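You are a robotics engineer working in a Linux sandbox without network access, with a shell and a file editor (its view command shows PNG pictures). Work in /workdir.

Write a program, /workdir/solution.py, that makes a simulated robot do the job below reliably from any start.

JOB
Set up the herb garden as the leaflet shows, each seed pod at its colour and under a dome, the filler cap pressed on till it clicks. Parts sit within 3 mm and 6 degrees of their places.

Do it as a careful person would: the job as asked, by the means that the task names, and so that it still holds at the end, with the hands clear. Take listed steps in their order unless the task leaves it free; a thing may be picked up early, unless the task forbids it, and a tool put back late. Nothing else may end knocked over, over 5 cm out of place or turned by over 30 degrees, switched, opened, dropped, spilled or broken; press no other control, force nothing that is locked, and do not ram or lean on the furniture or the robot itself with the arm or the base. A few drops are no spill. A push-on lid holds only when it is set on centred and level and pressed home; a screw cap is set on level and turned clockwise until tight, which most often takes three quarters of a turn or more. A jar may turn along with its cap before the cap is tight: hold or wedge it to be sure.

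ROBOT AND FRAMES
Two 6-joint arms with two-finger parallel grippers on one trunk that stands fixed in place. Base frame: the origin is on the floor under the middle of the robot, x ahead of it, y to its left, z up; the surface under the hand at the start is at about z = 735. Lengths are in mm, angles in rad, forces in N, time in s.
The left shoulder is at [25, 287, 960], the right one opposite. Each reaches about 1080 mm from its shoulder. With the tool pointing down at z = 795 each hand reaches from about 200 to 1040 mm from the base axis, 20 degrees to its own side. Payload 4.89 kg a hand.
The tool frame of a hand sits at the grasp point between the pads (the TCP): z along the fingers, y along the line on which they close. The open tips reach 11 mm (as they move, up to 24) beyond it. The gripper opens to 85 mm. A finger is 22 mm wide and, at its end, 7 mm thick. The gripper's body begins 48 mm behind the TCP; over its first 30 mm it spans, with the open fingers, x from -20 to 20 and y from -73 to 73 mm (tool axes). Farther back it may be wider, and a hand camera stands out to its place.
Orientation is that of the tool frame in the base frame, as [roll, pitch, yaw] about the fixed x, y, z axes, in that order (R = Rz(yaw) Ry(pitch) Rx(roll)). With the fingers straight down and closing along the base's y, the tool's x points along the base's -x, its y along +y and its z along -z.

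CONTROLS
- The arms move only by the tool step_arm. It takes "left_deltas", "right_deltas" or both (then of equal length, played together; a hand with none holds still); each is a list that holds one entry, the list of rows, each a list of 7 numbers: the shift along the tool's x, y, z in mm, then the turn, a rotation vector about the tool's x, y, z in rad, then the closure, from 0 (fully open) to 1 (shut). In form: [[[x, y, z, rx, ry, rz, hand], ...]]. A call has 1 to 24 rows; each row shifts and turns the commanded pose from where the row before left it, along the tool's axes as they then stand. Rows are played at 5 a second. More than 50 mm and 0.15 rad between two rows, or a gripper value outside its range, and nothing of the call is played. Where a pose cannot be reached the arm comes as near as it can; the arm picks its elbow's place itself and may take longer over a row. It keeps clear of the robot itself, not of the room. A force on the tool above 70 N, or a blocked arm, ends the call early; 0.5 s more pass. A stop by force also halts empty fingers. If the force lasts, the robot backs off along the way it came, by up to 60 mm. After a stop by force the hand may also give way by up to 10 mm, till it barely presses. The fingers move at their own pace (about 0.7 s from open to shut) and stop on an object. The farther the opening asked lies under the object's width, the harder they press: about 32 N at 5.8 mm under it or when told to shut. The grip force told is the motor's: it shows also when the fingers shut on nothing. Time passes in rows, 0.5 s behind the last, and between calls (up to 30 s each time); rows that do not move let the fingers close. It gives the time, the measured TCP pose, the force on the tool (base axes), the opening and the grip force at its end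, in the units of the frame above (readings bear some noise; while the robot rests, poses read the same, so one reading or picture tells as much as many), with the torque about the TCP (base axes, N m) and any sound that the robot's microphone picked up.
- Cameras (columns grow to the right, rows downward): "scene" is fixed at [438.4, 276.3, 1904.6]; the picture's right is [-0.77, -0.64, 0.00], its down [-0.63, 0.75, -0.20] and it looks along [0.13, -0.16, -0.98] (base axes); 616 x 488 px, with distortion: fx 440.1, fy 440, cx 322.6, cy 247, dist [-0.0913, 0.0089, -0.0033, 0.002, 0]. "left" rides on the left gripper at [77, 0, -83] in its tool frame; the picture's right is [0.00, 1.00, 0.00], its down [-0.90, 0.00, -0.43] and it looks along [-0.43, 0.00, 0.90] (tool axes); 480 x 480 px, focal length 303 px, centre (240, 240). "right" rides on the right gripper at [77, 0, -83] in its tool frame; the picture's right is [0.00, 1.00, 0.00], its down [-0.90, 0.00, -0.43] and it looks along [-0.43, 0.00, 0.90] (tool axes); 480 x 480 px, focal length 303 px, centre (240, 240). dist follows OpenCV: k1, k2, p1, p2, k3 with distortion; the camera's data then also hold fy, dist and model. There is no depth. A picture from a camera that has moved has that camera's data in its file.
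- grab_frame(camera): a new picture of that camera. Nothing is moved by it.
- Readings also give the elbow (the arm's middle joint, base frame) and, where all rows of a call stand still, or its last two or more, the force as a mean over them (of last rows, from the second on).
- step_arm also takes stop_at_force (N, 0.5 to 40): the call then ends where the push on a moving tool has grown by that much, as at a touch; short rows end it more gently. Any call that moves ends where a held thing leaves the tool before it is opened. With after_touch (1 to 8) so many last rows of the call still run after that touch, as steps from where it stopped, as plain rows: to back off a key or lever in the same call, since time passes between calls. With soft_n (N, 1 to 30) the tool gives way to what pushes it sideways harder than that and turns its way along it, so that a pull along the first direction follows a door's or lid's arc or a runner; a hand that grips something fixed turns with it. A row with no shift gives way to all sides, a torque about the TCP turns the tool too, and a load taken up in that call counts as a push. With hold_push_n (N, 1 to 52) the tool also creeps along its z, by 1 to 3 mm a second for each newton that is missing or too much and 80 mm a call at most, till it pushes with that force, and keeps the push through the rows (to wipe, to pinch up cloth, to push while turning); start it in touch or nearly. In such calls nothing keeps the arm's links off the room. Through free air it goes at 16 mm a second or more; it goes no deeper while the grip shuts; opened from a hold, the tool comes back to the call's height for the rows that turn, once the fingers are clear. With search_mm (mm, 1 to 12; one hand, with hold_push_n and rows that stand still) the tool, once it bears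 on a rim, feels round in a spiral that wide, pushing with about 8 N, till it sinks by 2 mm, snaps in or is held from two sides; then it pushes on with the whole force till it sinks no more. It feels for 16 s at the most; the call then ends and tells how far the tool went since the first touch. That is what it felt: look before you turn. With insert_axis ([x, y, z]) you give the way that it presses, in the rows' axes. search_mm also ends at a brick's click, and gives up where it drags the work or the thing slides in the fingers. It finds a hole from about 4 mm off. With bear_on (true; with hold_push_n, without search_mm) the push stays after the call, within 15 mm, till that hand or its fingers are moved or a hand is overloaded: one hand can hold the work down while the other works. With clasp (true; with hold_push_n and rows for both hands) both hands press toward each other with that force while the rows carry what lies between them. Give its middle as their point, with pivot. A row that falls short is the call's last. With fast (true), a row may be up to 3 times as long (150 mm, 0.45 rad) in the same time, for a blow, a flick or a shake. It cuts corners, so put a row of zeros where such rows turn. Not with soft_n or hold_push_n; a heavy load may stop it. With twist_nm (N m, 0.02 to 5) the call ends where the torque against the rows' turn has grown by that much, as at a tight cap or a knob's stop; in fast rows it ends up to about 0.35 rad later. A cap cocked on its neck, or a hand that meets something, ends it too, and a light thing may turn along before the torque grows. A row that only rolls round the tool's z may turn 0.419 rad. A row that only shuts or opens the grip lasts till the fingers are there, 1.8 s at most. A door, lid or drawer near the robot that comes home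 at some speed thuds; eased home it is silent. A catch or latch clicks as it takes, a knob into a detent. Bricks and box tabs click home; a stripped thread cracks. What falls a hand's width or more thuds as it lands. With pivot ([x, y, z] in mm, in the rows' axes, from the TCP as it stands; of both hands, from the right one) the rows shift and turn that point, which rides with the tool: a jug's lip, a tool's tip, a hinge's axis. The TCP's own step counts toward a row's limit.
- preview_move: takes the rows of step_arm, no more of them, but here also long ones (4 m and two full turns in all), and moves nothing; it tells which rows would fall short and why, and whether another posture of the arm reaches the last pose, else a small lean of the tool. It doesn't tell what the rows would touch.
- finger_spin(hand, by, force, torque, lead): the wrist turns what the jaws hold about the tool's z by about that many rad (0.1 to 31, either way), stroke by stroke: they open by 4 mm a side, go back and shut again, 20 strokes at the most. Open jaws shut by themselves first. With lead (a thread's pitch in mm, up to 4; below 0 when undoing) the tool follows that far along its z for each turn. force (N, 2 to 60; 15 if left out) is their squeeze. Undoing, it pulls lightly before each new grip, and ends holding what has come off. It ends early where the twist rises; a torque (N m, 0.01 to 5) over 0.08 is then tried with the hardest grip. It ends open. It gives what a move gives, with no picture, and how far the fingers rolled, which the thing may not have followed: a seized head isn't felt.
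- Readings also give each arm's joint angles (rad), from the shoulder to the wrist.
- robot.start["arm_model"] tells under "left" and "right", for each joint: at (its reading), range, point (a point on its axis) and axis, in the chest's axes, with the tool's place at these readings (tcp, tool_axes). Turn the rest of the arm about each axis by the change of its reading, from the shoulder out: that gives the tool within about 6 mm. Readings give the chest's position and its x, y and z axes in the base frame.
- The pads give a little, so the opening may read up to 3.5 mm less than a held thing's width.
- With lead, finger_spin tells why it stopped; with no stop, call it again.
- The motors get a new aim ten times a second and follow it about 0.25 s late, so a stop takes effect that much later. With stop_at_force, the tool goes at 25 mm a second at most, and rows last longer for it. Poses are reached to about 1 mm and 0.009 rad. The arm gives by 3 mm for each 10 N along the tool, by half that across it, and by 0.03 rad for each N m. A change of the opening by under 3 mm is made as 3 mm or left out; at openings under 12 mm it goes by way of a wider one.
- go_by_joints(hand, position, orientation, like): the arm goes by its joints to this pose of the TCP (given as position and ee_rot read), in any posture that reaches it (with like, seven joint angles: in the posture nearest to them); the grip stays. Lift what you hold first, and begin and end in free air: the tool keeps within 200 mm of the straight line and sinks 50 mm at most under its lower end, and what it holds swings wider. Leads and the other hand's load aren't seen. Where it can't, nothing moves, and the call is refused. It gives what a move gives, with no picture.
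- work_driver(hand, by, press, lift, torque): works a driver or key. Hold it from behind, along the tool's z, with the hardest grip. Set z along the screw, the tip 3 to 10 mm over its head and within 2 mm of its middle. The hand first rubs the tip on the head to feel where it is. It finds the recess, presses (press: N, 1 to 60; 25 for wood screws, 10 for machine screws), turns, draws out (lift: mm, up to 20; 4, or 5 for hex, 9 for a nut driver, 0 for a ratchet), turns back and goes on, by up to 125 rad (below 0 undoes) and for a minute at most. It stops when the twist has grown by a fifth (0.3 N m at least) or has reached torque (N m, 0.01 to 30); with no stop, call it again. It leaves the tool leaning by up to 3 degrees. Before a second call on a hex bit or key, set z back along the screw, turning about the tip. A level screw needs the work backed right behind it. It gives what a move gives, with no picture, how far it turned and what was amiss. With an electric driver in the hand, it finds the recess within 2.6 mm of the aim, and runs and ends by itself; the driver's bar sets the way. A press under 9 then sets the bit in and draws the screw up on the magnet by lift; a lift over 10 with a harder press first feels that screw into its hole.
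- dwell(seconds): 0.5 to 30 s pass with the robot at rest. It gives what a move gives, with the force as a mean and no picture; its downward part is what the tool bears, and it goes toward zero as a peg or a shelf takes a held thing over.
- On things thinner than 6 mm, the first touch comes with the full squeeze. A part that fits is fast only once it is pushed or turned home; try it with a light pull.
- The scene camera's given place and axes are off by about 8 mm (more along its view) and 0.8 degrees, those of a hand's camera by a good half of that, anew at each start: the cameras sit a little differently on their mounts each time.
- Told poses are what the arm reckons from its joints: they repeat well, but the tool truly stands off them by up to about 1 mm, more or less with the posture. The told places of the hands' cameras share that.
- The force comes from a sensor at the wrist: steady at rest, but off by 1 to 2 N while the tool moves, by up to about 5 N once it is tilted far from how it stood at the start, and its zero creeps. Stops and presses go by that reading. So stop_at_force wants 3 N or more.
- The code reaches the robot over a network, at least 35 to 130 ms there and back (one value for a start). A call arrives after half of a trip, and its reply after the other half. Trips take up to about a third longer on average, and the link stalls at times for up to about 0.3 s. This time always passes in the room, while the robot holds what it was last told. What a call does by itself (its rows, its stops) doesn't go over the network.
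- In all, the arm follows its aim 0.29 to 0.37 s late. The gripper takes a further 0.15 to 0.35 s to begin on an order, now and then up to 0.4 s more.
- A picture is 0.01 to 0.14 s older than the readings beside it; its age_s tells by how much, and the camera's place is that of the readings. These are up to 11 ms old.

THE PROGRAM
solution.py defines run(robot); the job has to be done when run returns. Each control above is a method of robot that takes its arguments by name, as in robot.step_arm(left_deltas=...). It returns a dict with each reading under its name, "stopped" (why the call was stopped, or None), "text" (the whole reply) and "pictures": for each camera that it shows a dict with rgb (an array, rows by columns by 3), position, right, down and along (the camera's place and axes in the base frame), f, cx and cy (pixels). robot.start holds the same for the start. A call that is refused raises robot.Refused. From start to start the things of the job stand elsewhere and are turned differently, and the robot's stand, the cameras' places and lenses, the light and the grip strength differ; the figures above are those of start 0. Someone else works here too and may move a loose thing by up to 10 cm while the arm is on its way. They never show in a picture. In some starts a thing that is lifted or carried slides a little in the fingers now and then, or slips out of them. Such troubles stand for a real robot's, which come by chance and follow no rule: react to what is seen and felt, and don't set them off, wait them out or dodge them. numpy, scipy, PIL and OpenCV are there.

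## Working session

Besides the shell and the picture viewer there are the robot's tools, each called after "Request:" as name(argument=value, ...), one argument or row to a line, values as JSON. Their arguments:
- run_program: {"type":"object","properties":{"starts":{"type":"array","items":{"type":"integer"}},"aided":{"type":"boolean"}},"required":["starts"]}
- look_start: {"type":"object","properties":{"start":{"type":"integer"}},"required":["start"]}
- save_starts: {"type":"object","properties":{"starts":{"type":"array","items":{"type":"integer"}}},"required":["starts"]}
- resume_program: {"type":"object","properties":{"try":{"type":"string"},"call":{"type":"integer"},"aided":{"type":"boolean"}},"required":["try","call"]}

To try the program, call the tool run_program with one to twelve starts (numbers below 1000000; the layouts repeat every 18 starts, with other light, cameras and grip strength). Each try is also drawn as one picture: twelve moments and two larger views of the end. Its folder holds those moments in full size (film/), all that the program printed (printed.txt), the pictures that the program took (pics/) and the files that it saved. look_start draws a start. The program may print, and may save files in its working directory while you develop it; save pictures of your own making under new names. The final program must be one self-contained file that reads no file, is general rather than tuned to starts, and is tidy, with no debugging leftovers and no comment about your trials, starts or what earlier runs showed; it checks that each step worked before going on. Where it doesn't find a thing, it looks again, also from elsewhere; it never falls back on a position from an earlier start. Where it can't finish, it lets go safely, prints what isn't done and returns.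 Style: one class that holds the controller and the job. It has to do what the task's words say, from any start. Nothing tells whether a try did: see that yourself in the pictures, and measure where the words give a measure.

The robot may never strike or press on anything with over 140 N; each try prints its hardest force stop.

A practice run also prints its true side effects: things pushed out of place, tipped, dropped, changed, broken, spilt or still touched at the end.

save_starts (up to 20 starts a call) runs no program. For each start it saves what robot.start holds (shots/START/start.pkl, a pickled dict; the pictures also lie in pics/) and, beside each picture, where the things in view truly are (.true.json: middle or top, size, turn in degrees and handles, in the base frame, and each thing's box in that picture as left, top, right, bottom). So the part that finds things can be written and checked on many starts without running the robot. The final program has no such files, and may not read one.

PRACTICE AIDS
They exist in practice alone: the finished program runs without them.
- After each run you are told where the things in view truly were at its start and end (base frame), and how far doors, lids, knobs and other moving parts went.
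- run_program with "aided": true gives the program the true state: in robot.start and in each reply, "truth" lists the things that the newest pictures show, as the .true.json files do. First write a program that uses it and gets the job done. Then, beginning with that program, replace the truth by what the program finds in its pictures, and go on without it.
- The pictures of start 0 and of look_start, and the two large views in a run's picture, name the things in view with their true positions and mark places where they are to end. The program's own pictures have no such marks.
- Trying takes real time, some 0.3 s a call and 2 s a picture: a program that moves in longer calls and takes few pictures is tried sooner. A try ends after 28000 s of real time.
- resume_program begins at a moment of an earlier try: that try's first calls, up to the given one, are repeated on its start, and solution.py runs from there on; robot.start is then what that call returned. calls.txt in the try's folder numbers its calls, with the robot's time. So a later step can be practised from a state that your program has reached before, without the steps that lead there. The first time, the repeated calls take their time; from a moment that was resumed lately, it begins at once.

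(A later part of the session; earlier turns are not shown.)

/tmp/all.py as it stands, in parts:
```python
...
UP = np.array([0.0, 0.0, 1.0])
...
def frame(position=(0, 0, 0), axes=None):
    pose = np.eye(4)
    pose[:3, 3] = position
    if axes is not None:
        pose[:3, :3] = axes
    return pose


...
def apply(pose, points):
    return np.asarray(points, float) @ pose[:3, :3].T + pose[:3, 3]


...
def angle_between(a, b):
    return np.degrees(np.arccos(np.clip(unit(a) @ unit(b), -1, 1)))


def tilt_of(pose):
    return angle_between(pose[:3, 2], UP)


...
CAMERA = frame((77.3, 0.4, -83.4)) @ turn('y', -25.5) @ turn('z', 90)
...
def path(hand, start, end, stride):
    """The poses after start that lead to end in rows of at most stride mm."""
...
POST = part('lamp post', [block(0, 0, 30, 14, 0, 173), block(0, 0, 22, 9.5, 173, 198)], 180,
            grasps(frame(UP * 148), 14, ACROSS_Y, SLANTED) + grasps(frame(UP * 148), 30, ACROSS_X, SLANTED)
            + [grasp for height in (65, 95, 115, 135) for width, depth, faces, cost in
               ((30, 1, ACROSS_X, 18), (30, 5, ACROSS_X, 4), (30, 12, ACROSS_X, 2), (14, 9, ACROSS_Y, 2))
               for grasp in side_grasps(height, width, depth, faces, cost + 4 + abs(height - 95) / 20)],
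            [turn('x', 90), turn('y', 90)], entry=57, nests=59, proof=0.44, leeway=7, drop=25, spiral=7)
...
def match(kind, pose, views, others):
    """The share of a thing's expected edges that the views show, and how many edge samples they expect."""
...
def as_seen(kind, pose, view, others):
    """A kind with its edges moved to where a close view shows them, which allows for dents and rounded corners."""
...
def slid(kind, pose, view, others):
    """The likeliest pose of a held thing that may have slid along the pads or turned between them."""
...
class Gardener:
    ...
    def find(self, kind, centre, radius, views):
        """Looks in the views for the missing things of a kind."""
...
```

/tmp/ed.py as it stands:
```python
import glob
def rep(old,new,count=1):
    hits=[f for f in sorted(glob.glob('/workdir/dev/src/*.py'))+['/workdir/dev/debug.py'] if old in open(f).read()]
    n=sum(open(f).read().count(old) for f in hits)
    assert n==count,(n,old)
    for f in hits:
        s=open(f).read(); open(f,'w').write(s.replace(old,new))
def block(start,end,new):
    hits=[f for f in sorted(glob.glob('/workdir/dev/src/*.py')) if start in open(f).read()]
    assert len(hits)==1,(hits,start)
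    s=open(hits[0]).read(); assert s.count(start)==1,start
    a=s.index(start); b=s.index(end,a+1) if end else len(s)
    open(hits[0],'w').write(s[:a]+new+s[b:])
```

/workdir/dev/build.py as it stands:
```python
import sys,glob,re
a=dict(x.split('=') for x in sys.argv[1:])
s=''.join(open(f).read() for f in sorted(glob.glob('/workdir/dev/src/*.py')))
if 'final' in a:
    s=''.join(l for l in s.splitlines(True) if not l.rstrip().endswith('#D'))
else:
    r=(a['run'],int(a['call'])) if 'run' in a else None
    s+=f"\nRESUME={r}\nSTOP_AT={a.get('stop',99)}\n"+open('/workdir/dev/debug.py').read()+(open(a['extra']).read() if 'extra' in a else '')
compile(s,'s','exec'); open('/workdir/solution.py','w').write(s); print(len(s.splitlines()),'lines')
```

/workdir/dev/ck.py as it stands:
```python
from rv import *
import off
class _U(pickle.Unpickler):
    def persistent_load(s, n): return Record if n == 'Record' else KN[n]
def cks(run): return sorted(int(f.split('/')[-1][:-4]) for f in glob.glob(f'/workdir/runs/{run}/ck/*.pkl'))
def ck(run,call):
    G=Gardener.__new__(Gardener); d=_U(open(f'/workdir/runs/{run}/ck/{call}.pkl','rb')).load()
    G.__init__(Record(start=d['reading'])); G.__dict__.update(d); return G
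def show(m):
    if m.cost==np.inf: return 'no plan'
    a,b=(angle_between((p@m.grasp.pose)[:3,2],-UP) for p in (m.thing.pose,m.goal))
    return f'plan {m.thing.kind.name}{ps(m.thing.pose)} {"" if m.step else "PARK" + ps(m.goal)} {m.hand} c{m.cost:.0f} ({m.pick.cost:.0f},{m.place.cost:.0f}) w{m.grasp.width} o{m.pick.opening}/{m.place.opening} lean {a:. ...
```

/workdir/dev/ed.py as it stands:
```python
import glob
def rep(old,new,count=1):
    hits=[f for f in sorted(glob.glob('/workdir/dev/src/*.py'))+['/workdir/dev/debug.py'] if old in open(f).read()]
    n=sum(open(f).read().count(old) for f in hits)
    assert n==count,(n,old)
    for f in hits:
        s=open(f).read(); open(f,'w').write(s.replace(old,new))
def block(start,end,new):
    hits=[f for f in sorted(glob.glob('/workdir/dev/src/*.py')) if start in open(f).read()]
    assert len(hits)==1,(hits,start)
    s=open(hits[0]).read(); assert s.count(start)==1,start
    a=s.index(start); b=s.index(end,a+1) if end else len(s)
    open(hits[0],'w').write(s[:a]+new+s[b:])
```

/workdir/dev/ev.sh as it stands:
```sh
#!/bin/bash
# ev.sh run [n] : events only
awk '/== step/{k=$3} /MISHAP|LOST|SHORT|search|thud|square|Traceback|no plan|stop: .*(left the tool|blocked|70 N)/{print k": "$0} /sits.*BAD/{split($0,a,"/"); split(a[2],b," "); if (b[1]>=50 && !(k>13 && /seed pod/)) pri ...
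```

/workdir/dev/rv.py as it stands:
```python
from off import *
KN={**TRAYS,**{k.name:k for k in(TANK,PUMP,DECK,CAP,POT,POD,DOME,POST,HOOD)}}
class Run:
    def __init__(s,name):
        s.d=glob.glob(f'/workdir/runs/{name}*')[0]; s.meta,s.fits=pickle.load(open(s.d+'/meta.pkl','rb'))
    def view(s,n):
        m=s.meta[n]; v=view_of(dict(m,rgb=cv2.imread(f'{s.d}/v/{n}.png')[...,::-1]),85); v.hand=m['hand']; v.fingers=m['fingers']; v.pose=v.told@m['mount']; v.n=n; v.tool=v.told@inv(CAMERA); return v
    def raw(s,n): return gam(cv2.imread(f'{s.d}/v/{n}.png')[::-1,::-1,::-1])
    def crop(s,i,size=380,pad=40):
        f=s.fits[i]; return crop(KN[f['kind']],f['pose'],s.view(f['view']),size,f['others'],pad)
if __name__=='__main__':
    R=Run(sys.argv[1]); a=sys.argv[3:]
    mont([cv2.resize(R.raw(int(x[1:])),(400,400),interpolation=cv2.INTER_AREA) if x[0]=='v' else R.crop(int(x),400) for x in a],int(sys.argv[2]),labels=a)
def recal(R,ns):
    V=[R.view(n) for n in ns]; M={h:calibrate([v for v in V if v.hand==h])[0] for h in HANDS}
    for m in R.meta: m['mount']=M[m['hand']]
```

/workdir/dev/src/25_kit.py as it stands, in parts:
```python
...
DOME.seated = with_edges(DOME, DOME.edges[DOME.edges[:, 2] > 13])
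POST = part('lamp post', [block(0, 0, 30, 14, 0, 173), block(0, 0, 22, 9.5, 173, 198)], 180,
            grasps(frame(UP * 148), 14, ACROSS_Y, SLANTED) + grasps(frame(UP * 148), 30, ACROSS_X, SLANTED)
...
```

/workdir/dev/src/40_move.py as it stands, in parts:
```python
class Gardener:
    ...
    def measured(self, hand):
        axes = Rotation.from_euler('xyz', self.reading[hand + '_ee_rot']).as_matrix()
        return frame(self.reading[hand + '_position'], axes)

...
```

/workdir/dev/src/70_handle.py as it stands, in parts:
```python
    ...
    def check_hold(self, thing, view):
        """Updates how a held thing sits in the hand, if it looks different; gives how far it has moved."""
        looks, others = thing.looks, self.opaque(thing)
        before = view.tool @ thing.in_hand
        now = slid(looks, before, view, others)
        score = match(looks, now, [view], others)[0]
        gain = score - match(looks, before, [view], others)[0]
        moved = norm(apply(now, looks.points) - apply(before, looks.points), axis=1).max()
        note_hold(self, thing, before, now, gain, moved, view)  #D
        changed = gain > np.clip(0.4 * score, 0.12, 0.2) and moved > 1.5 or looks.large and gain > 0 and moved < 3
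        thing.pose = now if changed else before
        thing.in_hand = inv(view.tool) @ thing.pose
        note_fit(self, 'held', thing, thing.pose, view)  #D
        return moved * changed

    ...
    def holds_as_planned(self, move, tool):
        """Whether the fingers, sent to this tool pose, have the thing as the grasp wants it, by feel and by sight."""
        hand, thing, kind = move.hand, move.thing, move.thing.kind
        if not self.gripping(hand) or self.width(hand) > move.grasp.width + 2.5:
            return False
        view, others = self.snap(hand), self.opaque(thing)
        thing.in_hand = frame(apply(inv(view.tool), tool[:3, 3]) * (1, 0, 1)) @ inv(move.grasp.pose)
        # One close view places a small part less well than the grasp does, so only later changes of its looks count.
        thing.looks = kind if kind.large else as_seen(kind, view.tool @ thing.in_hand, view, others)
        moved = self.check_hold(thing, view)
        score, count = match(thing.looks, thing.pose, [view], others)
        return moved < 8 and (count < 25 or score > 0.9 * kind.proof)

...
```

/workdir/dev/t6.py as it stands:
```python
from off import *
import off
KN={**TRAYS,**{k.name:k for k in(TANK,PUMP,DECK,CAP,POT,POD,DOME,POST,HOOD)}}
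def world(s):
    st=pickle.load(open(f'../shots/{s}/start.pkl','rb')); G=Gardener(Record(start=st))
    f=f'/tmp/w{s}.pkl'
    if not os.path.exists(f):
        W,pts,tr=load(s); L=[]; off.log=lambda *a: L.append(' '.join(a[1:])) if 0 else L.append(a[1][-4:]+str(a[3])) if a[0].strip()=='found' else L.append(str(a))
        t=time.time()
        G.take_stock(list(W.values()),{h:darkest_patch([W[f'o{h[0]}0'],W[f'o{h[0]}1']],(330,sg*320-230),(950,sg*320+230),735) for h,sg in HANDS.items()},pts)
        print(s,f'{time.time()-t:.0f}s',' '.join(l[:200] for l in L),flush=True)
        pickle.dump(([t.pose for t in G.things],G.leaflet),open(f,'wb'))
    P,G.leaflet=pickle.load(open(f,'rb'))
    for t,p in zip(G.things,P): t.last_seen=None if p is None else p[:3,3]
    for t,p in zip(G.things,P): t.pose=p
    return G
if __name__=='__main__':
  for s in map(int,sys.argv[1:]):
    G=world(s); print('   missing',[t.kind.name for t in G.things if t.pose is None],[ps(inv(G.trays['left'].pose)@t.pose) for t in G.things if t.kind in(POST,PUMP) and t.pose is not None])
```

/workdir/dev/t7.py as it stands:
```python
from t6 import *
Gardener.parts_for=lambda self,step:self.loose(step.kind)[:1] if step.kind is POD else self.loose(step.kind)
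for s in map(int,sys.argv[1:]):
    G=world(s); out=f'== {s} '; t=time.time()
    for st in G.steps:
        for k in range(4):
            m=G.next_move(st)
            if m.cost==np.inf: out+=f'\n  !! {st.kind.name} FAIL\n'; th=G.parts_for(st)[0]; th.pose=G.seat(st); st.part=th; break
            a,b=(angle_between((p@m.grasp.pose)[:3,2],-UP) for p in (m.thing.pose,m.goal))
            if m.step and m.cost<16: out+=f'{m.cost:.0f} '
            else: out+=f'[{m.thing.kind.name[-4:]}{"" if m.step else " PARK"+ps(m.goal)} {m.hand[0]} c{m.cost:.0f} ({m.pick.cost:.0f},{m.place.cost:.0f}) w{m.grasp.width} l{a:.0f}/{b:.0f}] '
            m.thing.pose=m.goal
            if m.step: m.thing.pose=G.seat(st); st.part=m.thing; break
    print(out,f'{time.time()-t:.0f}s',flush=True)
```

View /tmp/m.png

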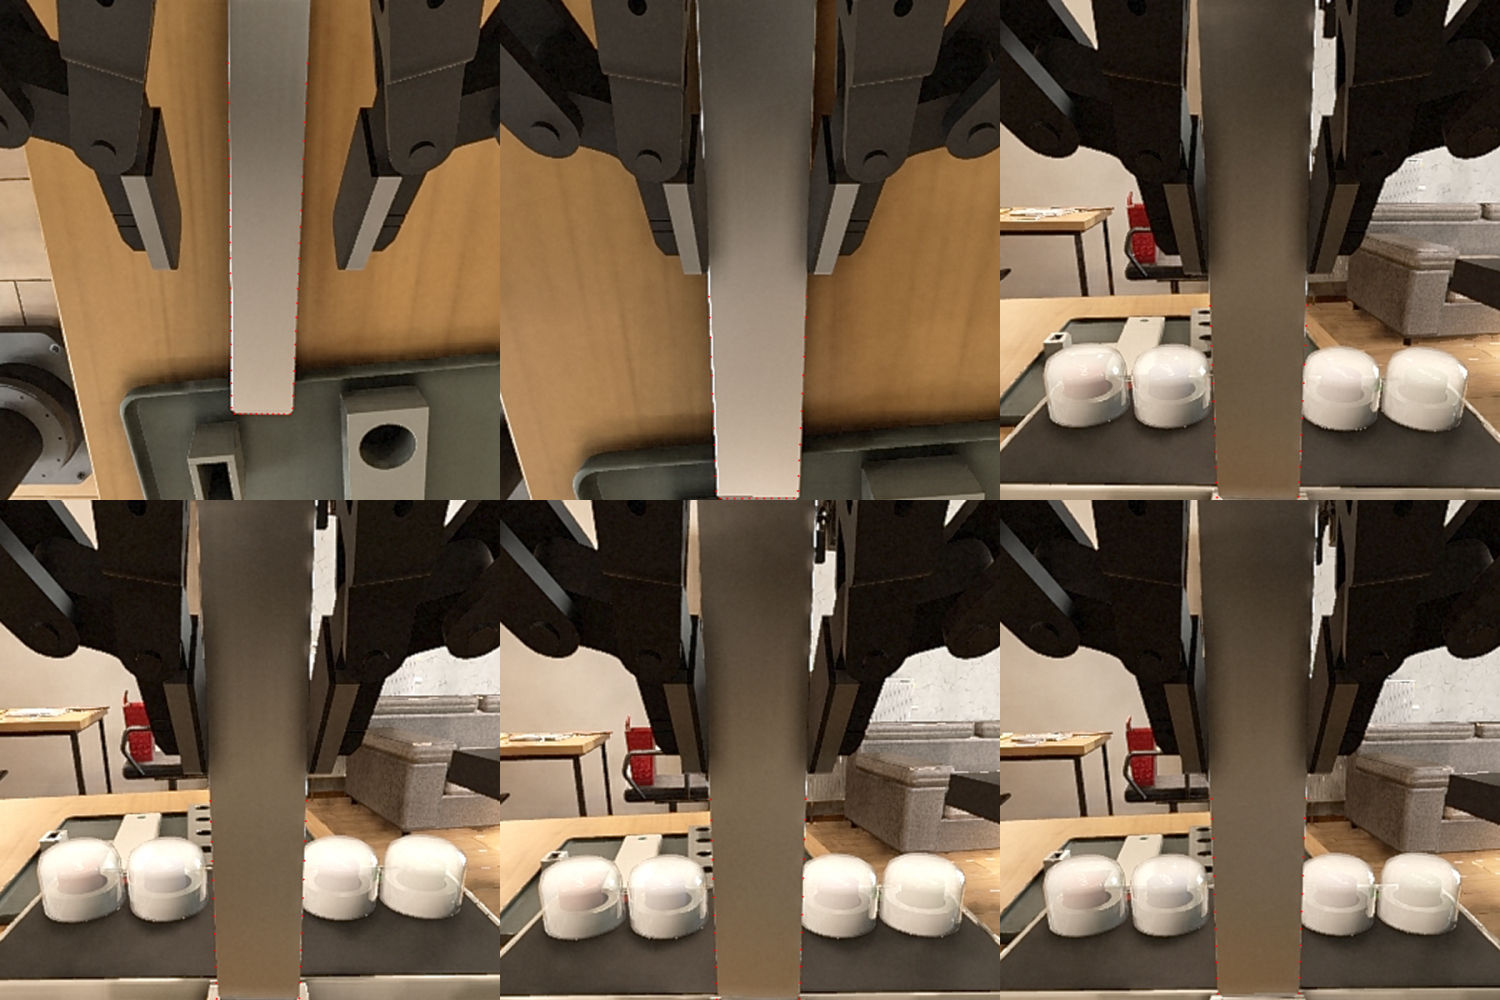

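```bash
cd /workdir/dev && ls ../runs | cut -c1-3 | uniq -c | tr '\n' ' '; cat > /tmp/b.py <<'EOF'
import sys; sys.path.insert(0,'/workdir/dev')
from ck import *
import re
for d in sorted(glob.glob('/workdir/runs/01[3-8]_start*')):
    name=d.split('/')[-1]
    try: R=Run(name+'/')
    except Exception as e: continue
    F=[f for f in R.fits if f['kind']=='lamp post']
    c=[i for i,f in enumerate(F) if f['tag']=='confirm']
    if not c: continue
    F=F[c[-1]:]; H=[f for f in F if f['tag']=='held']; S=[f for f in F if f['tag']=='sits']
    if not H or not S: continue
    def tool(n):
        m=R.meta[n]; axes=Rotation.from_matrix(np.stack([m['right'],m['down'],m['along']],1)).as_matrix(); return frame(m['position'],axes)@inv(CAMERA)
    ih0=inv(tool(H[0]['view']))@F[0]['pose']; 
    ih=[inv(tool(h['view']))@h['pose'] for h in H]
    T=tool(S[0]['view']); seat=S[0]['before']
    def e(i): return apply(inv(seat)@T@i,(0,0,30))[:2].round(1)
    log=open(d+'/log.txt').read(); a=log.rfind('== step 18'); t=re.findall(r'touch (\S+)|(search)',log[a:log.find('== step 19',a)])
    lean=angle_between(T[:3,2],-UP)
    print(name,f'tilt{tilt_of(F[0]["pose"]):.0f} lean{lean:.0f} w{R.meta[H[0]["view"]]["width"]:.0f} n{H[-1]["count"]}','grasp',e(ih0),'first',e(ih[0]),'last',e(ih[-1]),'dz',(apply(T@ih[-1],(0,0,0))-apply(T@ih0,(0,0,0)))[2].round(1),' '.join(x or 'S' for x,_ in t))
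EOF
python /tmp/b.py
```

```text
      1 002       1 003       1 004       1 005      12 006       1 007       1 008       2 009       2 010       6 011       6 012       6 013       6 014       8 015       1 016       1 017      10 018 
```

```bash
cd /workdir/dev && sed -i "s/except Exception as e: continue/except Exception as e: print(e); continue/" /tmp/b.py && python - <<'EOF'
from ck import *
R=Run('018_start18/')
print({(f['kind'],f['tag']) for f in R.fits})
EOF
grep -n "glob" /tmp/b.py; ls -d ../runs/01[3-8]_start* | head -3
```

```text
4:for d in sorted(glob.glob('/workdir/runs/01[3-8]_start*')):
../runs/013_start11
../runs/013_start3
../runs/013_start4Traceback (most recent call last):
  File "<stdin>", line 2, in <module>
  File "/workdir/dev/rv.py", line 5, in __init__
    s.d=glob.glob(f'/workdir/runs/{name}*')[0]; s.meta,s.fits=pickle.load(open(s.d+'/meta.pkl','rb'))
                                                                          ~~~~^^^^^^^^^^^^^^^^^^^^^^
NotADirectoryError: [Errno 20] Not a directory: '/workdir/runs/018_start18/log.txt/meta.pkl'
```

```bash
cd /workdir/dev && sed -i "s|s.d=glob.glob(f'/workdir/runs/{name}\*')\[0\]|s.d=sorted(glob.glob(f'/workdir/runs/{name}*'))[0]|" rv.py && sed -i "s|Run(name+'/')|Run(name)|" /tmp/b.py && python /tmp/b.py
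```

```text
013_start3 tilt90 lean53 w30 n41 grasp [0.7 1.1] first [-0.1  1.7] last [-0.1  1.7] dz 0.3 0.8
013_start5 tilt91 lean45 w30 n89 grasp [-0.4  2.2] first [0.1 3.1] last [0.1 3.1] dz -2.2 53.7 53.4 S 1.8
013_start7 tilt94 lean45 w30 n89 grasp [-0.3 -2.1] first [ 0.9 -0.9] last [ 1.  -0.6] dz 0.3 2.0
013_start9 tilt96 lean55 w30 n27 grasp [0.4 0.1] first [ 0.6 -0.1] last [ 0.6 -0.1] dz 0.9 29.3 2.9 3.0
014_start12 tilt89 lean46 w30 n35 grasp [0.4 4.4] first [0.2 3.3] last [0.1 3.8] dz -0.8 54.1 53.4 S 2.4
014_start13 tilt0 lean0 w30 n96 grasp [ 0.2 -1.1] first [ 0.1 -0.4] last [-0.1  0. ] dz -1.4 0.5
014_start14 tilt0 lean1 w30 n99 grasp [ 0.3 -2.3] first [ 0.  -1.6] last [-0.1 -1.5] dz -0.8 7.9 1.0
014_start16 tilt0 lean1 w30 n96 grasp [ 0.3 -1.8] first [-0.3 -0.7] last [-0.1 -0.7] dz -1.6 -0.4
014_start17 tilt0 lean1 w30 n98 grasp [-0.7  2.4] first [-0.7  3.7] last [-1.2  0.1] dz -1.4 0.9
015_start15 tilt90 lean54 w14 n37 grasp [0.2 0.4] first [0.2 0. ] last [0.2 0. ] dz -0.0 18.7 17.0 10.6 9.6
015_start19 tilt0 lean0 w30 n97 grasp [ 0.4 -0.4] first [ 0.5 -0.5] last [0.4 0.2] dz -1.8 0.3
015_start21 tilt89 lean56 w14 n37 grasp [-3.1  0.6] first [-2.2  0.5] last [-0.3  0.1] dz 1.8 59.8 5.0 5.0
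015_start22 tilt89 lean55 w30 n65 grasp [1.4 2.9] first [1.3 4.5] last [0.6 2.4] dz 0.5 36.0 33.9 33.6 S 1.6
015_start24 tilt0 lean1 w30 n93 grasp [ 0.2 -2.2] first [ 0.9 -1.7] last [ 0.7 -0.9] dz -0.7 0.8
015_start28 tilt0 lean11 w14 n81 grasp [ 2.6 -0.5] first [ 3.5 -0.3] last [ 0.9 -0.4] dz -1.2 0.4
015_start29 tilt96 lean45 w30 n35 grasp [0.2 1.2] first [0.1 1.9] last [0.2 2.8] dz -0.6 53.2 52.3 S 1.1
[Errno 2] No such file or directory: '/workdir/runs/016_start17/meta.pkl'
[Errno 2] No such file or directory: '/workdir/runs/017_start17/meta.pkl'
018_start17 tilt0 lean2 w30 n98 grasp [-0.6  4.1] first [-1.   6.3] last [-0.9 -0.3] dz -3.3 1.1
018_start18 tilt94 lean49 w30 n39 grasp [-3.8 -3.2] first [-3.1 -4.3] last [-4.3 -7.3] dz -15.3 30.5 30.0 S -13.3
018_start20 tilt0 lean0 w30 n99 grasp [ 0.2 -1.1] first [ 0.1 -0.4] last [ 0.1 -0.4] dz -1.3 1.0
018_start23 tilt89 lean47 w30 n86 grasp [-1.1  0.5] first [-0.4  1.3] last [-0.1 -0.7] dz -0.6 49.6 15.9 15.0
018_start25 tilt94 lean45 w30 n93 grasp [-0.4 -1.1] first [-0.1  0.4] last [0.1 1.1] dz -0.6 50.9 50.9 S -0.4
018_start26 tilt0 lean1 w30 n93 grasp [-0.9  1.7] first [-0.6 -0.3] last [-0.6 -0.3] dz 0.8 -3.8
018_start30 tilt89 lean46 w30 n36 grasp [0.8 2. ] first [0.6 1.2] last [0.6 1.2] dz 0.7 3.6 3.6
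018_start34 tilt0 lean1 w30 n98 grasp [3.4 8.6] first [3. 8.] last [3.2 7.3] dz -2.1 51.2 49.9 S -1.5
018_start39 tilt90 lean45 w14 n46 grasp [-1.6 -0.4] first [-1.2 -0.4] last [-1.2 -0.4] dz -0.0 -0.7
```

```bash
cd /workdir/dev && cat > /tmp/e.py <<'EOF'
import sys; sys.path.insert(0,'/workdir/dev')
from ed import *
rep('''        # One close view places a small part less well than the grasp does, so only later changes of its looks count.
        thing.looks = kind if kind.large else as_seen(kind, view.tool @ thing.in_hand, view, others)
''','''        # Unless the view shows much of a large part, the grasp places it better, and only later changes count.
        well_seen = kind.large and match(kind, view.tool @ thing.in_hand, [view], others)[1] > 55
        thing.looks = kind if well_seen else as_seen(kind, view.tool @ thing.in_hand, view, others)
''')
rep("or looks.large and gain > 0 and moved < 3","or looks is thing.kind and gain > 0 and moved < 3")
EOF
python /tmp/e.py; cat > /tmp/b.py <<'EOF'
import sys; sys.path.insert(0,'/workdir/dev')
from ck import *
for name in '013_start3 013_start9 014_start12 015_start15 015_start21 015_start29 018_start18 018_start30 018_start39'.split():
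    R=Run(name)
    F=[f for f in R.fits if f['kind']=='lamp post']
    c=[i for i,f in enumerate(F) if f['tag']=='confirm']
    F=F[c[-1]:]; H=[f for f in F if f['tag']=='held']
    v=R.view(H[0]['view']); ih=inv(v.tool)@F[0]['pose']
    # centre between pads
    a,b=apply(ih,(0,0,0)),apply(ih,(0,0,1)); t=((np.array([0,0,14])-a)@(b-a)); ih[1,3]-=(a+t*(b-a))[1]
    looks=as_seen(POST,v.tool@ih,v,H[0]['others']); out=[]
    for h in H:
        v=R.view(h['view']); before=v.tool@ih; now=slid(looks,before,v,h['others'])
        s0,s1=(match(looks,p,[v],h['others'])[0] for p in (before,now)); out.append(f'{s0:.2f}+{s1-s0:.2f}/{norm(apply(now,looks.points)-apply(before,looks.points),axis=1).max():.1f}')
    print(name,*out)
for d in sorted(glob.glob('/workdir/runs/01[58]_start*')):
    R=Run(d.split('/')[-1]); print([(f['kind'][-4:],f['count']) for f in R.fits if f['tag']=='held' and f['kind'] in('deck','lamp hood')][::3],end=' ')
EOF
python /tmp/b.py
```

```text
013_start3 0.91+0.00/0.0 0.71+0.00/2.6 0.60+0.06/4.2
013_start9 0.85+0.00/0.1 0.66+0.09/3.2 0.72+-0.12/7.0 0.69+-0.04/8.3
014_start12 0.84+0.00/0.0 0.58+0.12/1.9
015_start15 0.91+0.00/0.0 0.61+0.13/7.6
015_start21 0.92+0.00/0.0 0.62+0.15/4.8 0.70+0.07/0.8 0.69+0.07/2.5
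015_start29 0.83+-0.00/0.0 0.53+0.13/3.3
018_start18 0.89+-0.00/0.0 0.54+0.08/3.3 0.61+0.05/0.9 0.58+0.11/5.1 0.39+0.27/5.3 0.46+0.21/2.6 0.56+0.13/1.8
018_start30 0.86+-0.00/0.1 0.58+0.11/7.4
018_start39 0.88+0.02/1.0 0.73+0.07/1.8 0.70+0.07/0.8
[('deck', 343), ('deck', 342)] [('deck', 320)] [('deck', 350), ('hood', 105)] [('deck', 329), ('hood', 142)] [('deck', 332), ('hood', 99)] [('deck', 335), ('hood', 101)] [('deck', 337), ('deck', 337), ('hood', 104)] [('deck', 331), ('hood', 138)] [('deck', 320), ('hood', 105)] [('deck', 343), ('hood', 125)] [('deck', 289), ('hood', 159)] [('deck', 320), ('hood', 143)] [('deck', 331), ('deck', 331), ('hood', 103)] [('deck', 208), ('hood', 137), ('hood', 137), ('hood', 94)] [] [('deck', 327), ('hood', 106)] [('deck', 341), ('hood', 132)] [('deck', 349), ('hood', 105)] 
```

```bash
cd /workdir/dev && rm -f /tmp/w*.pkl; seq 0 12 | xargs -P2 -n1 python t6.py | grep -c "missing \[\]"; seq 0 12 | xargs -P2 -n1 python t7.py | cut -c1-150 | tail -30; python build.py
```

```text
13
== 1 9 4 5 3 3 3 3 3 7 6 6 6 6 7 2 1 1 2 2 5  6s
== 0 7 5 12 3 3 3 3 3 7 6 6 6 6 6 1 3 2 2 [post l c33 (14,12) w30 l50/45] 4  7s
== 2 3 4 2 10 3 3 3 5 7 6 6 7 6 6 6 2 4 2 3 6  7s
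== 3 [post PARK(570.0,-119.0,750.0 y90.0 t90.0) l c61 (12,14) w14 l45/45] 9 4 5 3 3 3 4 [ pot l c41 (27,13) w38 l55/45] 7 6 6 6 6 6 3 2 6 4 [post r c2
== 5 [pump l c18 (10,3) w40 l24/24] 5 3 3 3 3 3 4 7 6 6 7 6 6 3 2 3 1 [post l c22 (11,11) w30 l44/45] 6  6s
== 6 5 4 2 3 4 5 3 3 7 6 6 6 6 6 2 2 2 1 2 4  6s
== 4 [pump PARK(470.0,140.0,735.0 y45.0 t0.0) l c19 (1,1) w30 l0/0] 3 [post PARK(450.0,139.0,742.0 y0.0 t90.0) l c50 (1,3) w30 l0/0] 4 2 3 3 3 3 [ pot
== 7 6 4 6 3 6 3 3 3 7 6 6 6 6 7 2 3 4 7 [post l c24 (13,11) w30 l49/45] 5  5s
== 8 12 4 7 7 3 3 5 3 7 6 6 6 6 6 4 3 1 1 2 4  6s
== 9 3 4 5 3 3 3 3 3 7 6 6 6 6 5 1 2 1 1 [post l c45 (21,16) w30 l56/54] 4  9s
== 11 8 4 8 5 3 3 3 4 7 6 6 6 6 6 6 2 2 3 [post l c34 (15,11) w30 l51/45] 5  5s
== 10 [pump l c23 (14,5) w40 l24/24] 4 [ pot PARK(530.0,-100.0,735.0 y-15.0 t0.0) l c12 (1,1) w38 l0/0] 8 5 5 5 5 3 7 6 6 6 6 11 4 7 8 10 11 4  19s
== 12 3 [post PARK(550.0,139.0,742.0 y0.0 t90.0) l c49 (1,4) w30 l5/12] 4 6 3 3 3 3 3 7 6 6 6 6 6 2 2 2 2 [post l c32 (14,11) w30 l45/45] 4  15s
1737 lines
```

Request:
run_program(
  starts=[27,26,31,32,33,36,37,38],
  aided=true,
)

```text
start 27: the program ran to its end; ended at 1077 s after 504 calls; force stops 0; side effects: none; picture: runs/019_start27/film.png
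truly, at the start (base frame, mm): herb garden tank middle [622.0, 46.0, 773.0], turned -84.0 degrees; water pump middle [517.0, 337.0, 761.0], turned -87.0 degrees; planting deck middle [687.0, 369.0, 751.0], turned -84.0 degrees; net pot middle [439.0, 464.0, 765.0], turned -48.0 degrees; basil seed pod middle [573.0, -321.0, 769.0], turned -85.0 degrees; sprouting dome middle [497.0, -169.0, 757.0], turned -85.0 degrees; net pot middle [565.0, 409.0, 765.0], turned -84.0 degrees; chives seed pod middle [559.0, -164.0, 769.0], turned -85.0 degrees; sprouting dome middle [466.0, -225.0, 757.0], turned -85.0 degrees; net pot middle [571.0, 356.0, 765.0], turned -84.0 degrees; dill seed pod middle [599.0, -278.0, 769.0], turned 70.0 degrees; sprouting dome middle [507.0, -274.0, 757.0], turned -85.0 degrees; net pot middle [469.0, 226.0, 765.0], turned 21.0 degrees; mint seed pod middle [666.0, -414.0, 765.0], turned 142.0 degrees; sprouting dome middle [475.0, -330.0, 757.0], turned -85.0 degrees; net pot middle [582.0, 251.0, 765.0], turned -84.0 degrees
truly, at the end (base frame, mm): herb garden tank middle [626.0, 47.0, 773.0], turned -84.0 degrees; planting deck middle [613.0, 47.0, 817.0], turned -84.0 degrees; net pot middle [611.0, -50.0, 797.0], turned -148.0 degrees; basil seed pod middle [591.0, 141.0, 805.0], turned -20.0 degrees; sprouting dome middle [597.0, 92.0, 829.0], turned -21.0 degrees; net pot middle [601.0, 46.0, 797.0], turned -168.0 degrees; chives seed pod middle [597.0, 93.0, 805.0], turned -12.0 degrees; sprouting dome middle [602.0, 46.0, 829.0], turned 42.0 degrees; net pot middle [596.0, 93.0, 797.0], turned -153.0 degrees; dill seed pod middle [602.0, 47.0, 805.0], turned 105.0 degrees; sprouting dome middle [612.0, -51.0, 829.0], turned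 -5.0 degrees; net pot middle [591.0, 140.0, 797.0], turned -41.0 degrees; mint seed pod middle [606.0, -3.0, 805.0], turned -139.0 degrees; sprouting dome middle [591.0, 140.0, 829.0], turned -23.0 degrees; net pot middle [606.0, -2.0, 797.0], turned -154.0 degrees; chilli seed pod middle [612.0, -49.0, 805.0], turned -19.0 degrees
The herb garden is set up.

start 26: the program ran to its end; ended at 868 s after 420 calls; force stops 0; side effects: none; picture: runs/019_start26/film.png
truly, at the start (base frame, mm): herb garden tank middle [371.0, 142.0, 773.0], turned -102.0 degrees; water pump middle [318.0, 467.0, 761.0], turned 149.0 degrees; planting deck middle [542.0, 445.0, 751.0], turned -90.0 degrees; net pot middle [425.0, 551.0, 765.0], turned -90.0 degrees; basil seed pod middle [432.0, -221.0, 769.0], turned -87.0 degrees; sprouting dome middle [362.0, -66.0, 757.0], turned -87.0 degrees; net pot middle [425.0, 498.0, 765.0], turned -90.0 degrees; chives seed pod middle [423.0, -63.0, 769.0], turned -87.0 degrees; sprouting dome middle [328.0, -121.0, 757.0], turned -87.0 degrees; net pot middle [425.0, 445.0, 765.0], turned -90.0 degrees; dill seed pod middle [429.0, -168.0, 769.0], turned -87.0 degrees; sprouting dome middle [367.0, -172.0, 757.0], turned -87.0 degrees; net pot middle [332.0, 325.0, 765.0], turned 18.0 degrees; mint seed pod middle [434.0, -274.0, 769.0], turned -87.0 degrees; sprouting dome middle [334.0, -226.0, 757.0], turned -87.0 degrees; net pot middle [425.0, 339.0, 765.0], turned -90.0 degrees
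truly, at the end (base frame, mm): herb garden tank middle [371.0, 142.0, 773.0], turned -102.0 degrees; planting deck middle [359.0, 145.0, 817.0], turned -102.0 degrees; net pot middle [338.0, 99.0, 797.0], turned -57.0 degrees; basil seed pod middle [366.0, 242.0, 805.0], turned -38.0 degrees; sprouting dome middle [366.0, 241.0, 829.0], turned -53.0 degrees; net pot middle [347.0, 147.0, 797.0], turned -173.0 degrees; chives seed pod middle [356.0, 193.0, 805.0], turned -69.0 degrees; sprouting dome middle [356.0, 194.0, 829.0], turned -56.0 degrees; net pot middle [366.0, 241.0, 797.0], turned -56.0 degrees; dill seed pod middle [347.0, 146.0, 805.0], turned -99.0 degrees; sprouting dome middle [347.0, 146.0, 829.0], turned -45.0 degrees; net pot middle [356.0, 194.0, 797.0], turned -8.0 degrees; mint seed pod middle [337.0, 100.0, 805.0], turned -38.0 degrees; sprouting dome middle [337.0, 99.0, 829.0], turned -23.0 degrees; net pot middle [328.0, 52.0, 797.0], turned -178.0 degrees; chilli seed pod middle [327.0, 52.0, 805.0], turned 42.0 degrees
The herb garden is set up.

start 31: the program ran to its end; ended at 900 s after 431 calls; force stops 0; side effects: none; picture: runs/019_start31/film.png
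truly, at the start (base frame, mm): herb garden tank middle [589.0, 36.0, 773.0], turned -92.0 degrees; water pump middle [527.0, 377.0, 761.0], turned -35.0 degrees; planting deck middle [718.0, 335.0, 751.0], turned -91.0 degrees; net pot middle [603.0, 443.0, 765.0], turned -91.0 degrees; basil seed pod middle [570.0, -324.0, 769.0], turned -87.0 degrees; sprouting dome middle [500.0, -168.0, 757.0], turned -87.0 degrees; net pot middle [602.0, 390.0, 765.0], turned -91.0 degrees; chives seed pod middle [562.0, -165.0, 769.0], turned -87.0 degrees; sprouting dome middle [467.0, -223.0, 757.0], turned -87.0 degrees; net pot middle [601.0, 338.0, 765.0], turned -91.0 degrees; dill seed pod middle [567.0, -271.0, 769.0], turned -87.0 degrees; sprouting dome middle [505.0, -274.0, 757.0], turned -87.0 degrees; net pot middle [600.0, 285.0, 765.0], turned -91.0 degrees; mint seed pod middle [572.0, -376.0, 769.0], turned -87.0 degrees; sprouting dome middle [472.0, -328.0, 757.0], turned -87.0 degrees; net pot middle [599.0, 232.0, 765.0], turned -91.0 degrees
truly, at the end (base frame, mm): herb garden tank middle [589.0, 36.0, 773.0], turned -92.0 degrees; planting deck middle [575.0, 36.0, 817.0], turned -92.0 degrees; net pot middle [566.0, 132.0, 797.0], turned 176.0 degrees; basil seed pod middle [565.0, 131.0, 805.0], turned -29.0 degrees; sprouting dome middle [564.0, 35.0, 829.0], turned -75.0 degrees; net pot middle [564.0, 83.0, 797.0], turned 142.0 degrees; chives seed pod middle [565.0, 83.0, 805.0], turned -35.0 degrees; sprouting dome middle [564.0, 82.0, 829.0], turned -12.0 degrees; net pot middle [562.0, -12.0, 797.0], turned -124.0 degrees; dill seed pod middle [564.0, 36.0, 805.0], turned -43.0 degrees; sprouting dome middle [561.0, -13.0, 829.0],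 turned -44.0 degrees; net pot middle [564.0, 36.0, 797.0], turned -161.0 degrees; mint seed pod middle [561.0, -11.0, 805.0], turned -29.0 degrees; sprouting dome middle [561.0, -61.0, 829.0], turned -13.0 degrees; net pot middle [561.0, -60.0, 797.0], turned -168.0 degrees; chilli seed pod middle [561.0, -60.0, 805.0], turned -31.0 degrees
The herb garden is set up.

start 32: the program ran to its end; ended at 1026 s after 480 calls; force stops 0; side effects: none; picture: runs/019_start32/film.png
truly, at the start (base frame, mm): herb garden tank middle [461.0, 91.0, 773.0], turned -94.0 degrees; water pump middle [367.0, 429.0, 761.0], turned -116.0 degrees; planting deck middle [558.0, 389.0, 751.0], turned -94.0 degrees; net pot middle [449.0, 503.0, 765.0], turned -94.0 degrees; basil seed pod middle [415.0, -286.0, 769.0], turned -90.0 degrees; sprouting dome middle [353.0, -127.0, 757.0], turned -90.0 degrees; net pot middle [445.0, 450.0, 765.0], turned -94.0 degrees; chives seed pod middle [446.0, -123.0, 769.0], turned -83.0 degrees; sprouting dome middle [317.0, -180.0, 757.0], turned -90.0 degrees; net pot middle [441.0, 397.0, 765.0], turned -94.0 degrees; dill seed pod middle [415.0, -233.0, 769.0], turned -90.0 degrees; sprouting dome middle [353.0, -233.0, 757.0], turned -90.0 degrees; net pot middle [437.0, 345.0, 765.0], turned -94.0 degrees; mint seed pod middle [414.0, -338.0, 769.0], turned -90.0 degrees; sprouting dome middle [317.0, -285.0, 757.0], turned -90.0 degrees; net pot middle [433.0, 292.0, 765.0], turned -94.0 degrees
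truly, at the end (base frame, mm): herb garden tank middle [461.0, 91.0, 773.0], turned -94.0 degrees; planting deck middle [447.0, 92.0, 817.0], turned -94.0 degrees; net pot middle [435.0, 93.0, 797.0], turned -160.0 degrees; basil seed pod middle [441.0, 189.0, 805.0], turned -35.0 degrees; sprouting dome middle [434.0, 94.0, 829.0], turned -169.0 degrees; net pot middle [441.0, 189.0, 797.0], turned 173.0 degrees; chives seed pod middle [436.0, 141.0, 805.0], turned -47.0 degrees; sprouting dome middle [441.0, 190.0, 829.0], turned -19.0 degrees; net pot middle [432.0, 45.0, 797.0], turned 148.0 degrees; dill seed pod middle [436.0, 93.0, 805.0], turned -49.0 degrees; sprouting dome middle [428.0, -2.0, 829.0], turned -33.0 degrees; net pot middle [437.0, 141.0, 797.0], turned 154.0 degrees; mint seed pod middle [432.0, 46.0, 805.0], turned -34.0 degrees; sprouting dome middle [432.0, 45.0, 829.0], turned -34.0 degrees; net pot middle [429.0, -2.0, 797.0], turned -139.0 degrees; chilli seed pod middle [428.0, -1.0, 805.0], turned -14.0 degrees
The herb garden is set up.

start 33: the program ran to its end; ended at 938 s after 453 calls; force stops 0; side effects: none; picture: runs/019_start33/film.png
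truly, at the start (base frame, mm): herb garden tank middle [435.0, -63.0, 773.0], turned -81.0 degrees; water pump middle [303.0, 237.0, 761.0], turned -77.0 degrees; planting deck middle [536.0, 263.0, 751.0], turned -89.0 degrees; net pot middle [369.0, 380.0, 765.0], turned -168.0 degrees; basil seed pod middle [413.0, -418.0, 769.0], turned -91.0 degrees; sprouting dome middle [353.0, -259.0, 757.0], turned -91.0 degrees; net pot middle [419.0, 314.0, 765.0], turned -89.0 degrees; chives seed pod middle [415.0, -260.0, 769.0], turned -91.0 degrees; sprouting dome middle [317.0, -311.0, 757.0], turned -91.0 degrees; net pot middle [357.0, 243.0, 765.0], turned 4.0 degrees; dill seed pod middle [414.0, -366.0, 769.0], turned -91.0 degrees; sprouting dome middle [352.0, -365.0, 757.0], turned -91.0 degrees; net pot middle [420.0, 208.0, 765.0], turned -89.0 degrees; mint seed pod middle [413.0, -471.0, 769.0], turned -91.0 degrees; sprouting dome middle [315.0, -417.0, 757.0], turned -91.0 degrees; net pot middle [421.0, 155.0, 765.0], turned -89.0 degrees
truly, at the end (base frame, mm): herb garden tank middle [435.0, -63.0, 773.0], turned -81.0 degrees; planting deck middle [422.0, -66.0, 817.0], turned -81.0 degrees; net pot middle [418.0, -115.0, 797.0], turned 141.0 degrees; basil seed pod middle [396.0, 28.0, 805.0], turned -4.0 degrees; sprouting dome middle [410.0, -69.0, 829.0], turned -63.0 degrees; net pot middle [410.0, -68.0, 797.0], turned -109.0 degrees; chives seed pod middle [402.0, -20.0, 805.0], turned -21.0 degrees; sprouting dome middle [396.0, 28.0, 829.0], turned -21.0 degrees; net pot middle [395.0, 28.0, 797.0], turned -45.0 degrees; dill seed pod middle [410.0, -68.0, 805.0], turned -36.0 degrees; sprouting dome middle [419.0, -116.0, 829.0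], turned -6.0 degrees; net pot middle [403.0, -20.0, 797.0], turned -90.0 degrees; mint seed pod middle [418.0, -115.0, 805.0], turned 24.0 degrees; sprouting dome middle [426.0, -164.0, 829.0], turned -8.0 degrees; net pot middle [426.0, -163.0, 797.0], turned -138.0 degrees; chilli seed pod middle [425.0, -163.0, 805.0], turned -22.0 degrees
The herb garden is set up.

start 36: the program ran to its end; ended at 862 s after 435 calls; force stops 0; side effects: none; picture: runs/019_start36/film.png
truly, at the start (base frame, mm): herb garden tank middle [660.0, 19.0, 773.0], turned -10.0 degrees; water pump middle [623.0, 420.0, 761.0], turned 112.0 degrees; planting deck middle [787.0, 361.0, 751.0], turned -84.0 degrees; net pot middle [660.0, 455.0, 765.0], turned -84.0 degrees; basil seed pod middle [663.0, -324.0, 769.0], turned -92.0 degrees; sprouting dome middle [608.0, -163.0, 757.0], turned -92.0 degrees; net pot middle [665.0, 402.0, 765.0], turned -84.0 degrees; chives seed pod middle [670.0, -166.0, 769.0], turned -92.0 degrees; sprouting dome middle [570.0, -214.0, 757.0], turned -92.0 degrees; net pot middle [671.0, 350.0, 765.0], turned -84.0 degrees; dill seed pod middle [665.0, -271.0, 769.0], turned -92.0 degrees; sprouting dome middle [603.0, -269.0, 757.0], turned -92.0 degrees; net pot middle [676.0, 297.0, 765.0], turned -84.0 degrees; mint seed pod middle [661.0, -377.0, 769.0], turned -92.0 degrees; sprouting dome middle [565.0, -320.0, 757.0], turned -92.0 degrees; net pot middle [681.0, 245.0, 765.0], turned -84.0 degrees
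truly, at the end (base frame, mm): herb garden tank middle [660.0, 19.0, 773.0], turned -10.0 degrees; planting deck middle [658.0, 6.0, 817.0], turned -10.0 degrees; net pot middle [610.0, 1.0, 797.0], turned -110.0 degrees; basil seed pod middle [562.0, 9.0, 805.0], turned -71.0 degrees; chives seed pod middle [609.0, 2.0, 805.0], turned -72.0 degrees; sprouting dome middle [704.0, -14.0, 829.0], turned -87.0 degrees; net pot middle [752.0, -23.0, 797.0], turned -93.0 degrees; sprouting dome middle [752.0, -23.0, 829.0], turned -87.0 degrees; net pot middle [704.0, -15.0, 797.0], turned -47.0 degrees; mint seed pod middle [705.0, -14.0, 805.0], turned -73.0 degrees; sprouting dome middle [561.0, 9.0, 829.0], turned -89.0 degrees; net pot middle [562.0, 9.0, 797.0], turned -94.0 degrees; chilli seed pod middle [753.0, -22.0, 805.0], turned -71.0 degrees; sprouting dome middle [610.0, 1.0, 829.0], turned -71.0 degrees; lamp post middle [670.0, 78.0, 857.0], turned -10.0 degrees; grow lamp hood middle [662.0, 27.0, 940.0], turned -10.0 degrees
The herb garden is set up.

start 37: the program ran to its end; ended at 858 s after 423 calls; force stops 0; side effects: none; picture: runs/019_start37/film.png
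truly, at the start (base frame, mm): herb garden tank middle [699.0, -7.0, 773.0], turned 173.0 degrees; water pump middle [637.0, 356.0, 761.0], turned -4.0 degrees; planting deck middle [849.0, 304.0, 751.0], turned -91.0 degrees; net pot middle [735.0, 413.0, 765.0], turned -91.0 degrees; basil seed pod middle [722.0, -385.0, 769.0], turned -88.0 degrees; sprouting dome middle [654.0, -229.0, 757.0], turned -88.0 degrees; net pot middle [734.0, 360.0, 765.0], turned -91.0 degrees; chives seed pod middle [716.0, -227.0, 769.0], turned -88.0 degrees; sprouting dome middle [620.0, -283.0, 757.0], turned -88.0 degrees; net pot middle [732.0, 307.0, 765.0], turned -91.0 degrees; dill seed pod middle [720.0, -332.0, 769.0], turned -88.0 degrees; sprouting dome middle [658.0, -335.0, 757.0], turned -88.0 degrees; net pot middle [618.0, 410.0, 765.0], turned 89.0 degrees; mint seed pod middle [725.0, -438.0, 769.0], turned -88.0 degrees; sprouting dome middle [625.0, -389.0, 757.0], turned -88.0 degrees; net pot middle [730.0, 202.0, 765.0], turned -91.0 degrees
truly, at the end (base frame, mm): herb garden tank middle [699.0, -7.0, 773.0], turned 173.0 degrees; planting deck middle [700.0, 6.0, 817.0], turned 173.0 degrees; net pot middle [798.0, 6.0, 797.0], turned -114.0 degrees; basil seed pod middle [799.0, 5.0, 805.0], turned -49.0 degrees; sprouting dome middle [702.0, 18.0, 829.0], turned -67.0 degrees; net pot middle [750.0, 12.0, 797.0], turned -157.0 degrees; chives seed pod middle [751.0, 13.0, 805.0], turned -66.0 degrees; sprouting dome middle [750.0, 12.0, 829.0], turned -80.0 degrees; net pot middle [655.0, 24.0, 797.0], turned -128.0 degrees; dill seed pod middle [701.0, 18.0, 805.0], turned -51.0 degrees; sprouting dome middle [798.0, 6.0, 829.0], turned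 -95.0 degrees; net pot middle [702.0, 18.0, 797.0], turned 5.0 degrees; mint seed pod middle [655.0, 24.0, 805.0], turned -66.0 degrees; sprouting dome middle [607.0, 30.0, 829.0], turned -70.0 degrees; net pot middle [608.0, 30.0, 797.0], turned -99.0 degrees; chilli seed pod middle [609.0, 31.0, 805.0], turned -64.0 degrees
The herb garden is set up.

start 38: the program ran to its end; ended at 881 s after 431 calls; force stops 0; side effects: none; picture: runs/019_start38/film.png
truly, at the start (base frame, mm): herb garden tank middle [781.0, 80.0, 773.0], turned -89.0 degrees; water pump middle [644.0, 387.0, 761.0], turned -16.0 degrees; planting deck middle [833.0, 377.0, 751.0], turned -91.0 degrees; net pot middle [718.0, 485.0, 765.0], turned -91.0 degrees; basil seed pod middle [709.0, -288.0, 769.0], turned -93.0 degrees; sprouting dome middle [654.0, -127.0, 757.0], turned -93.0 degrees; net pot middle [717.0, 432.0, 765.0], turned -91.0 degrees; chives seed pod middle [716.0, -130.0, 769.0], turned -93.0 degrees; sprouting dome middle [616.0, -178.0, 757.0], turned -93.0 degrees; net pot middle [716.0, 379.0, 765.0], turned -91.0 degrees; dill seed pod middle [712.0, -235.0, 769.0], turned -93.0 degrees; sprouting dome middle [650.0, -232.0, 757.0], turned -93.0 degrees; net pot middle [715.0, 327.0, 765.0], turned -91.0 degrees; mint seed pod middle [707.0, -341.0, 769.0], turned -93.0 degrees; sprouting dome middle [611.0, -283.0, 757.0], turned -93.0 degrees; net pot middle [713.0, 274.0, 765.0], turned -91.0 degrees
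truly, at the end (base frame, mm): herb garden tank middle [781.0, 80.0, 773.0], turned -89.0 degrees; planting deck middle [768.0, 79.0, 817.0], turned -89.0 degrees; net pot middle [758.0, -18.0, 797.0], turned -106.0 degrees; basil seed pod middle [755.0, 173.0, 805.0], turned -32.0 degrees; sprouting dome middle [756.0, 77.0, 829.0], turned -76.0 degrees; net pot middle [755.0, 173.0, 797.0], turned 73.0 degrees; chives seed pod middle [756.0, 126.0, 805.0], turned -34.0 degrees; sprouting dome middle [757.0, 29.0, 829.0], turned -15.0 degrees; net pot middle [757.0, 30.0, 797.0], turned 133.0 degrees; dill seed pod middle [756.0, 78.0, 805.0], turned -47.0 degrees; sprouting dome middle [759.0, -18.0, 829.0], turned -18.0 degrees; net pot middle [756.0, 78.0, 797.0], turned -152.0 degrees; mint seed pod middle [757.0, 31.0, 805.0], turned -31.0 degrees; sprouting dome middle [755.0, 173.0, 829.0], turned -18.0 degrees; net pot middle [756.0, 126.0, 797.0], turned -155.0 degrees; chilli seed pod middle [759.0, -17.0, 805.0], turned -34.0 degrees
The herb garden is set up.
```

```bash
cd /workdir/dev; for s in 27 26 31 32 33 36 37 38; do echo "# $s"; ./ev.sh 019_start$s 14; done; ls ../runs/019_start27 ../runs/019_start27/film
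```

```text
# 27
1: touch 2.8
2: touch 9.5
4: touch 2.9
18: touch 54.7
18: touch 51.8
18: search [-5.1 -5.9 6.8] [1.4, 5.6, -0.9]
18: touch 50.9
18: touch 51.1
18: MISHAP the lamp post did not go down into its place
18: MISHAP the tank is not where it was
18: LOST lamp post (450.0,139.0,742.0 y0.0 t90.0)
18: touch 54.8
18: touch 54.3
18: search [-6.2 -0.9 9.2] [4.3, 1.5, -0.8]
# 26
2: touch 8.6
14: touch -4.9
15: touch -6.1
18: touch 33.3
18: touch 3.9
19: square 0.28557449339518015
# 31
1: touch 6.6
1: search [-0.1 0.9 2.3] : it sank and bears ag [-2.3, -0.7, -5.3]
2: touch 8.4
19: LOST lamp hood (738.8,-263.1,739.2 y-87.3 t0.0)
19: MISHAP the lamp hood is not where it was
19: square 0.12402808460669415
# 32
0: stop: stopped in row 4 (left hand): the held thing left the tool; the commanded pose is now the measured on
0: LOST pump (366.9,429.0,886.8 y65.6 t0.3)
0: MISHAP the pump slipped out of the fingers
0: SHORT (325.2,429.5,990.0 y180.0 t165.0) (328.8,430.0,990.3 y170.9 t166.3) ["left hand out of reach, approac
0: MISHAP the left hand was stopped on its way
0: LOST pump (590.0,0.0,735.0 y135.0 t0.0)
14: touch 11.0
17: touch 8.2
17: touch 7.2
17: search [-2.5 -5.3 6.3] [-2.0, 3.0, -3.7]
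17: touch -6.9
18: touch 10.4
19: square 1.135547636919011
# 33
0: touch 8.7
0: search [-0.6 -0.1 0.4] : it sank and bears ag [-1.5, -0.3, -5.5]
0: touch 3.1
1: LOST lamp post (590.0,-139.0,750.0 y90.0 t90.0)
18: touch 3.7
19: square 1.4725107835307871
# 36
1: LOST deck (787.3,361.0,739.7 y-84.2 t0.0)
1: MISHAP the deck is not where it was
18: touch 54.5
18: touch 54.3
18: search [ 0. -3.1 -0.4] : it sank and bears ag [-0.7, 0.5, -51.7]
19: square -0.20569749181948135
# 37
0: touch 8.2
2: touch 8.5
2: search [1.1 0.3 1.4] : it sank and bears ag [-2.4, 1.3, 0.2]
19: square 0.17150069761534326
19: sits#161 deck 1 v136x3 0.30/138 d=[ 1.5 -0.2 0. ] y0.1 t0.0 BAD
# 38
1: touch 6.8
1: touch 5.8
1: search [-0.5 0.8 1.5] : it sank and bears ag [-1.9, -0.7, -5.2]
2: touch 8.5
18: touch 25.2
19: square 0.6848292464303728
../runs/019_start27:
calls.txt
ck
film
film.png
log.txt
meta.pkl
pics
printed.txt
solution.py
v

../runs/019_start27/film:
00_0s.png
01_41s.png
02_101s.png
03_143s.png
04_203s.png
05_252s.png
06_354s.png
07_445s.png
08_623s.png
09_855s.png
10_948s.png
11_1077s.png
```

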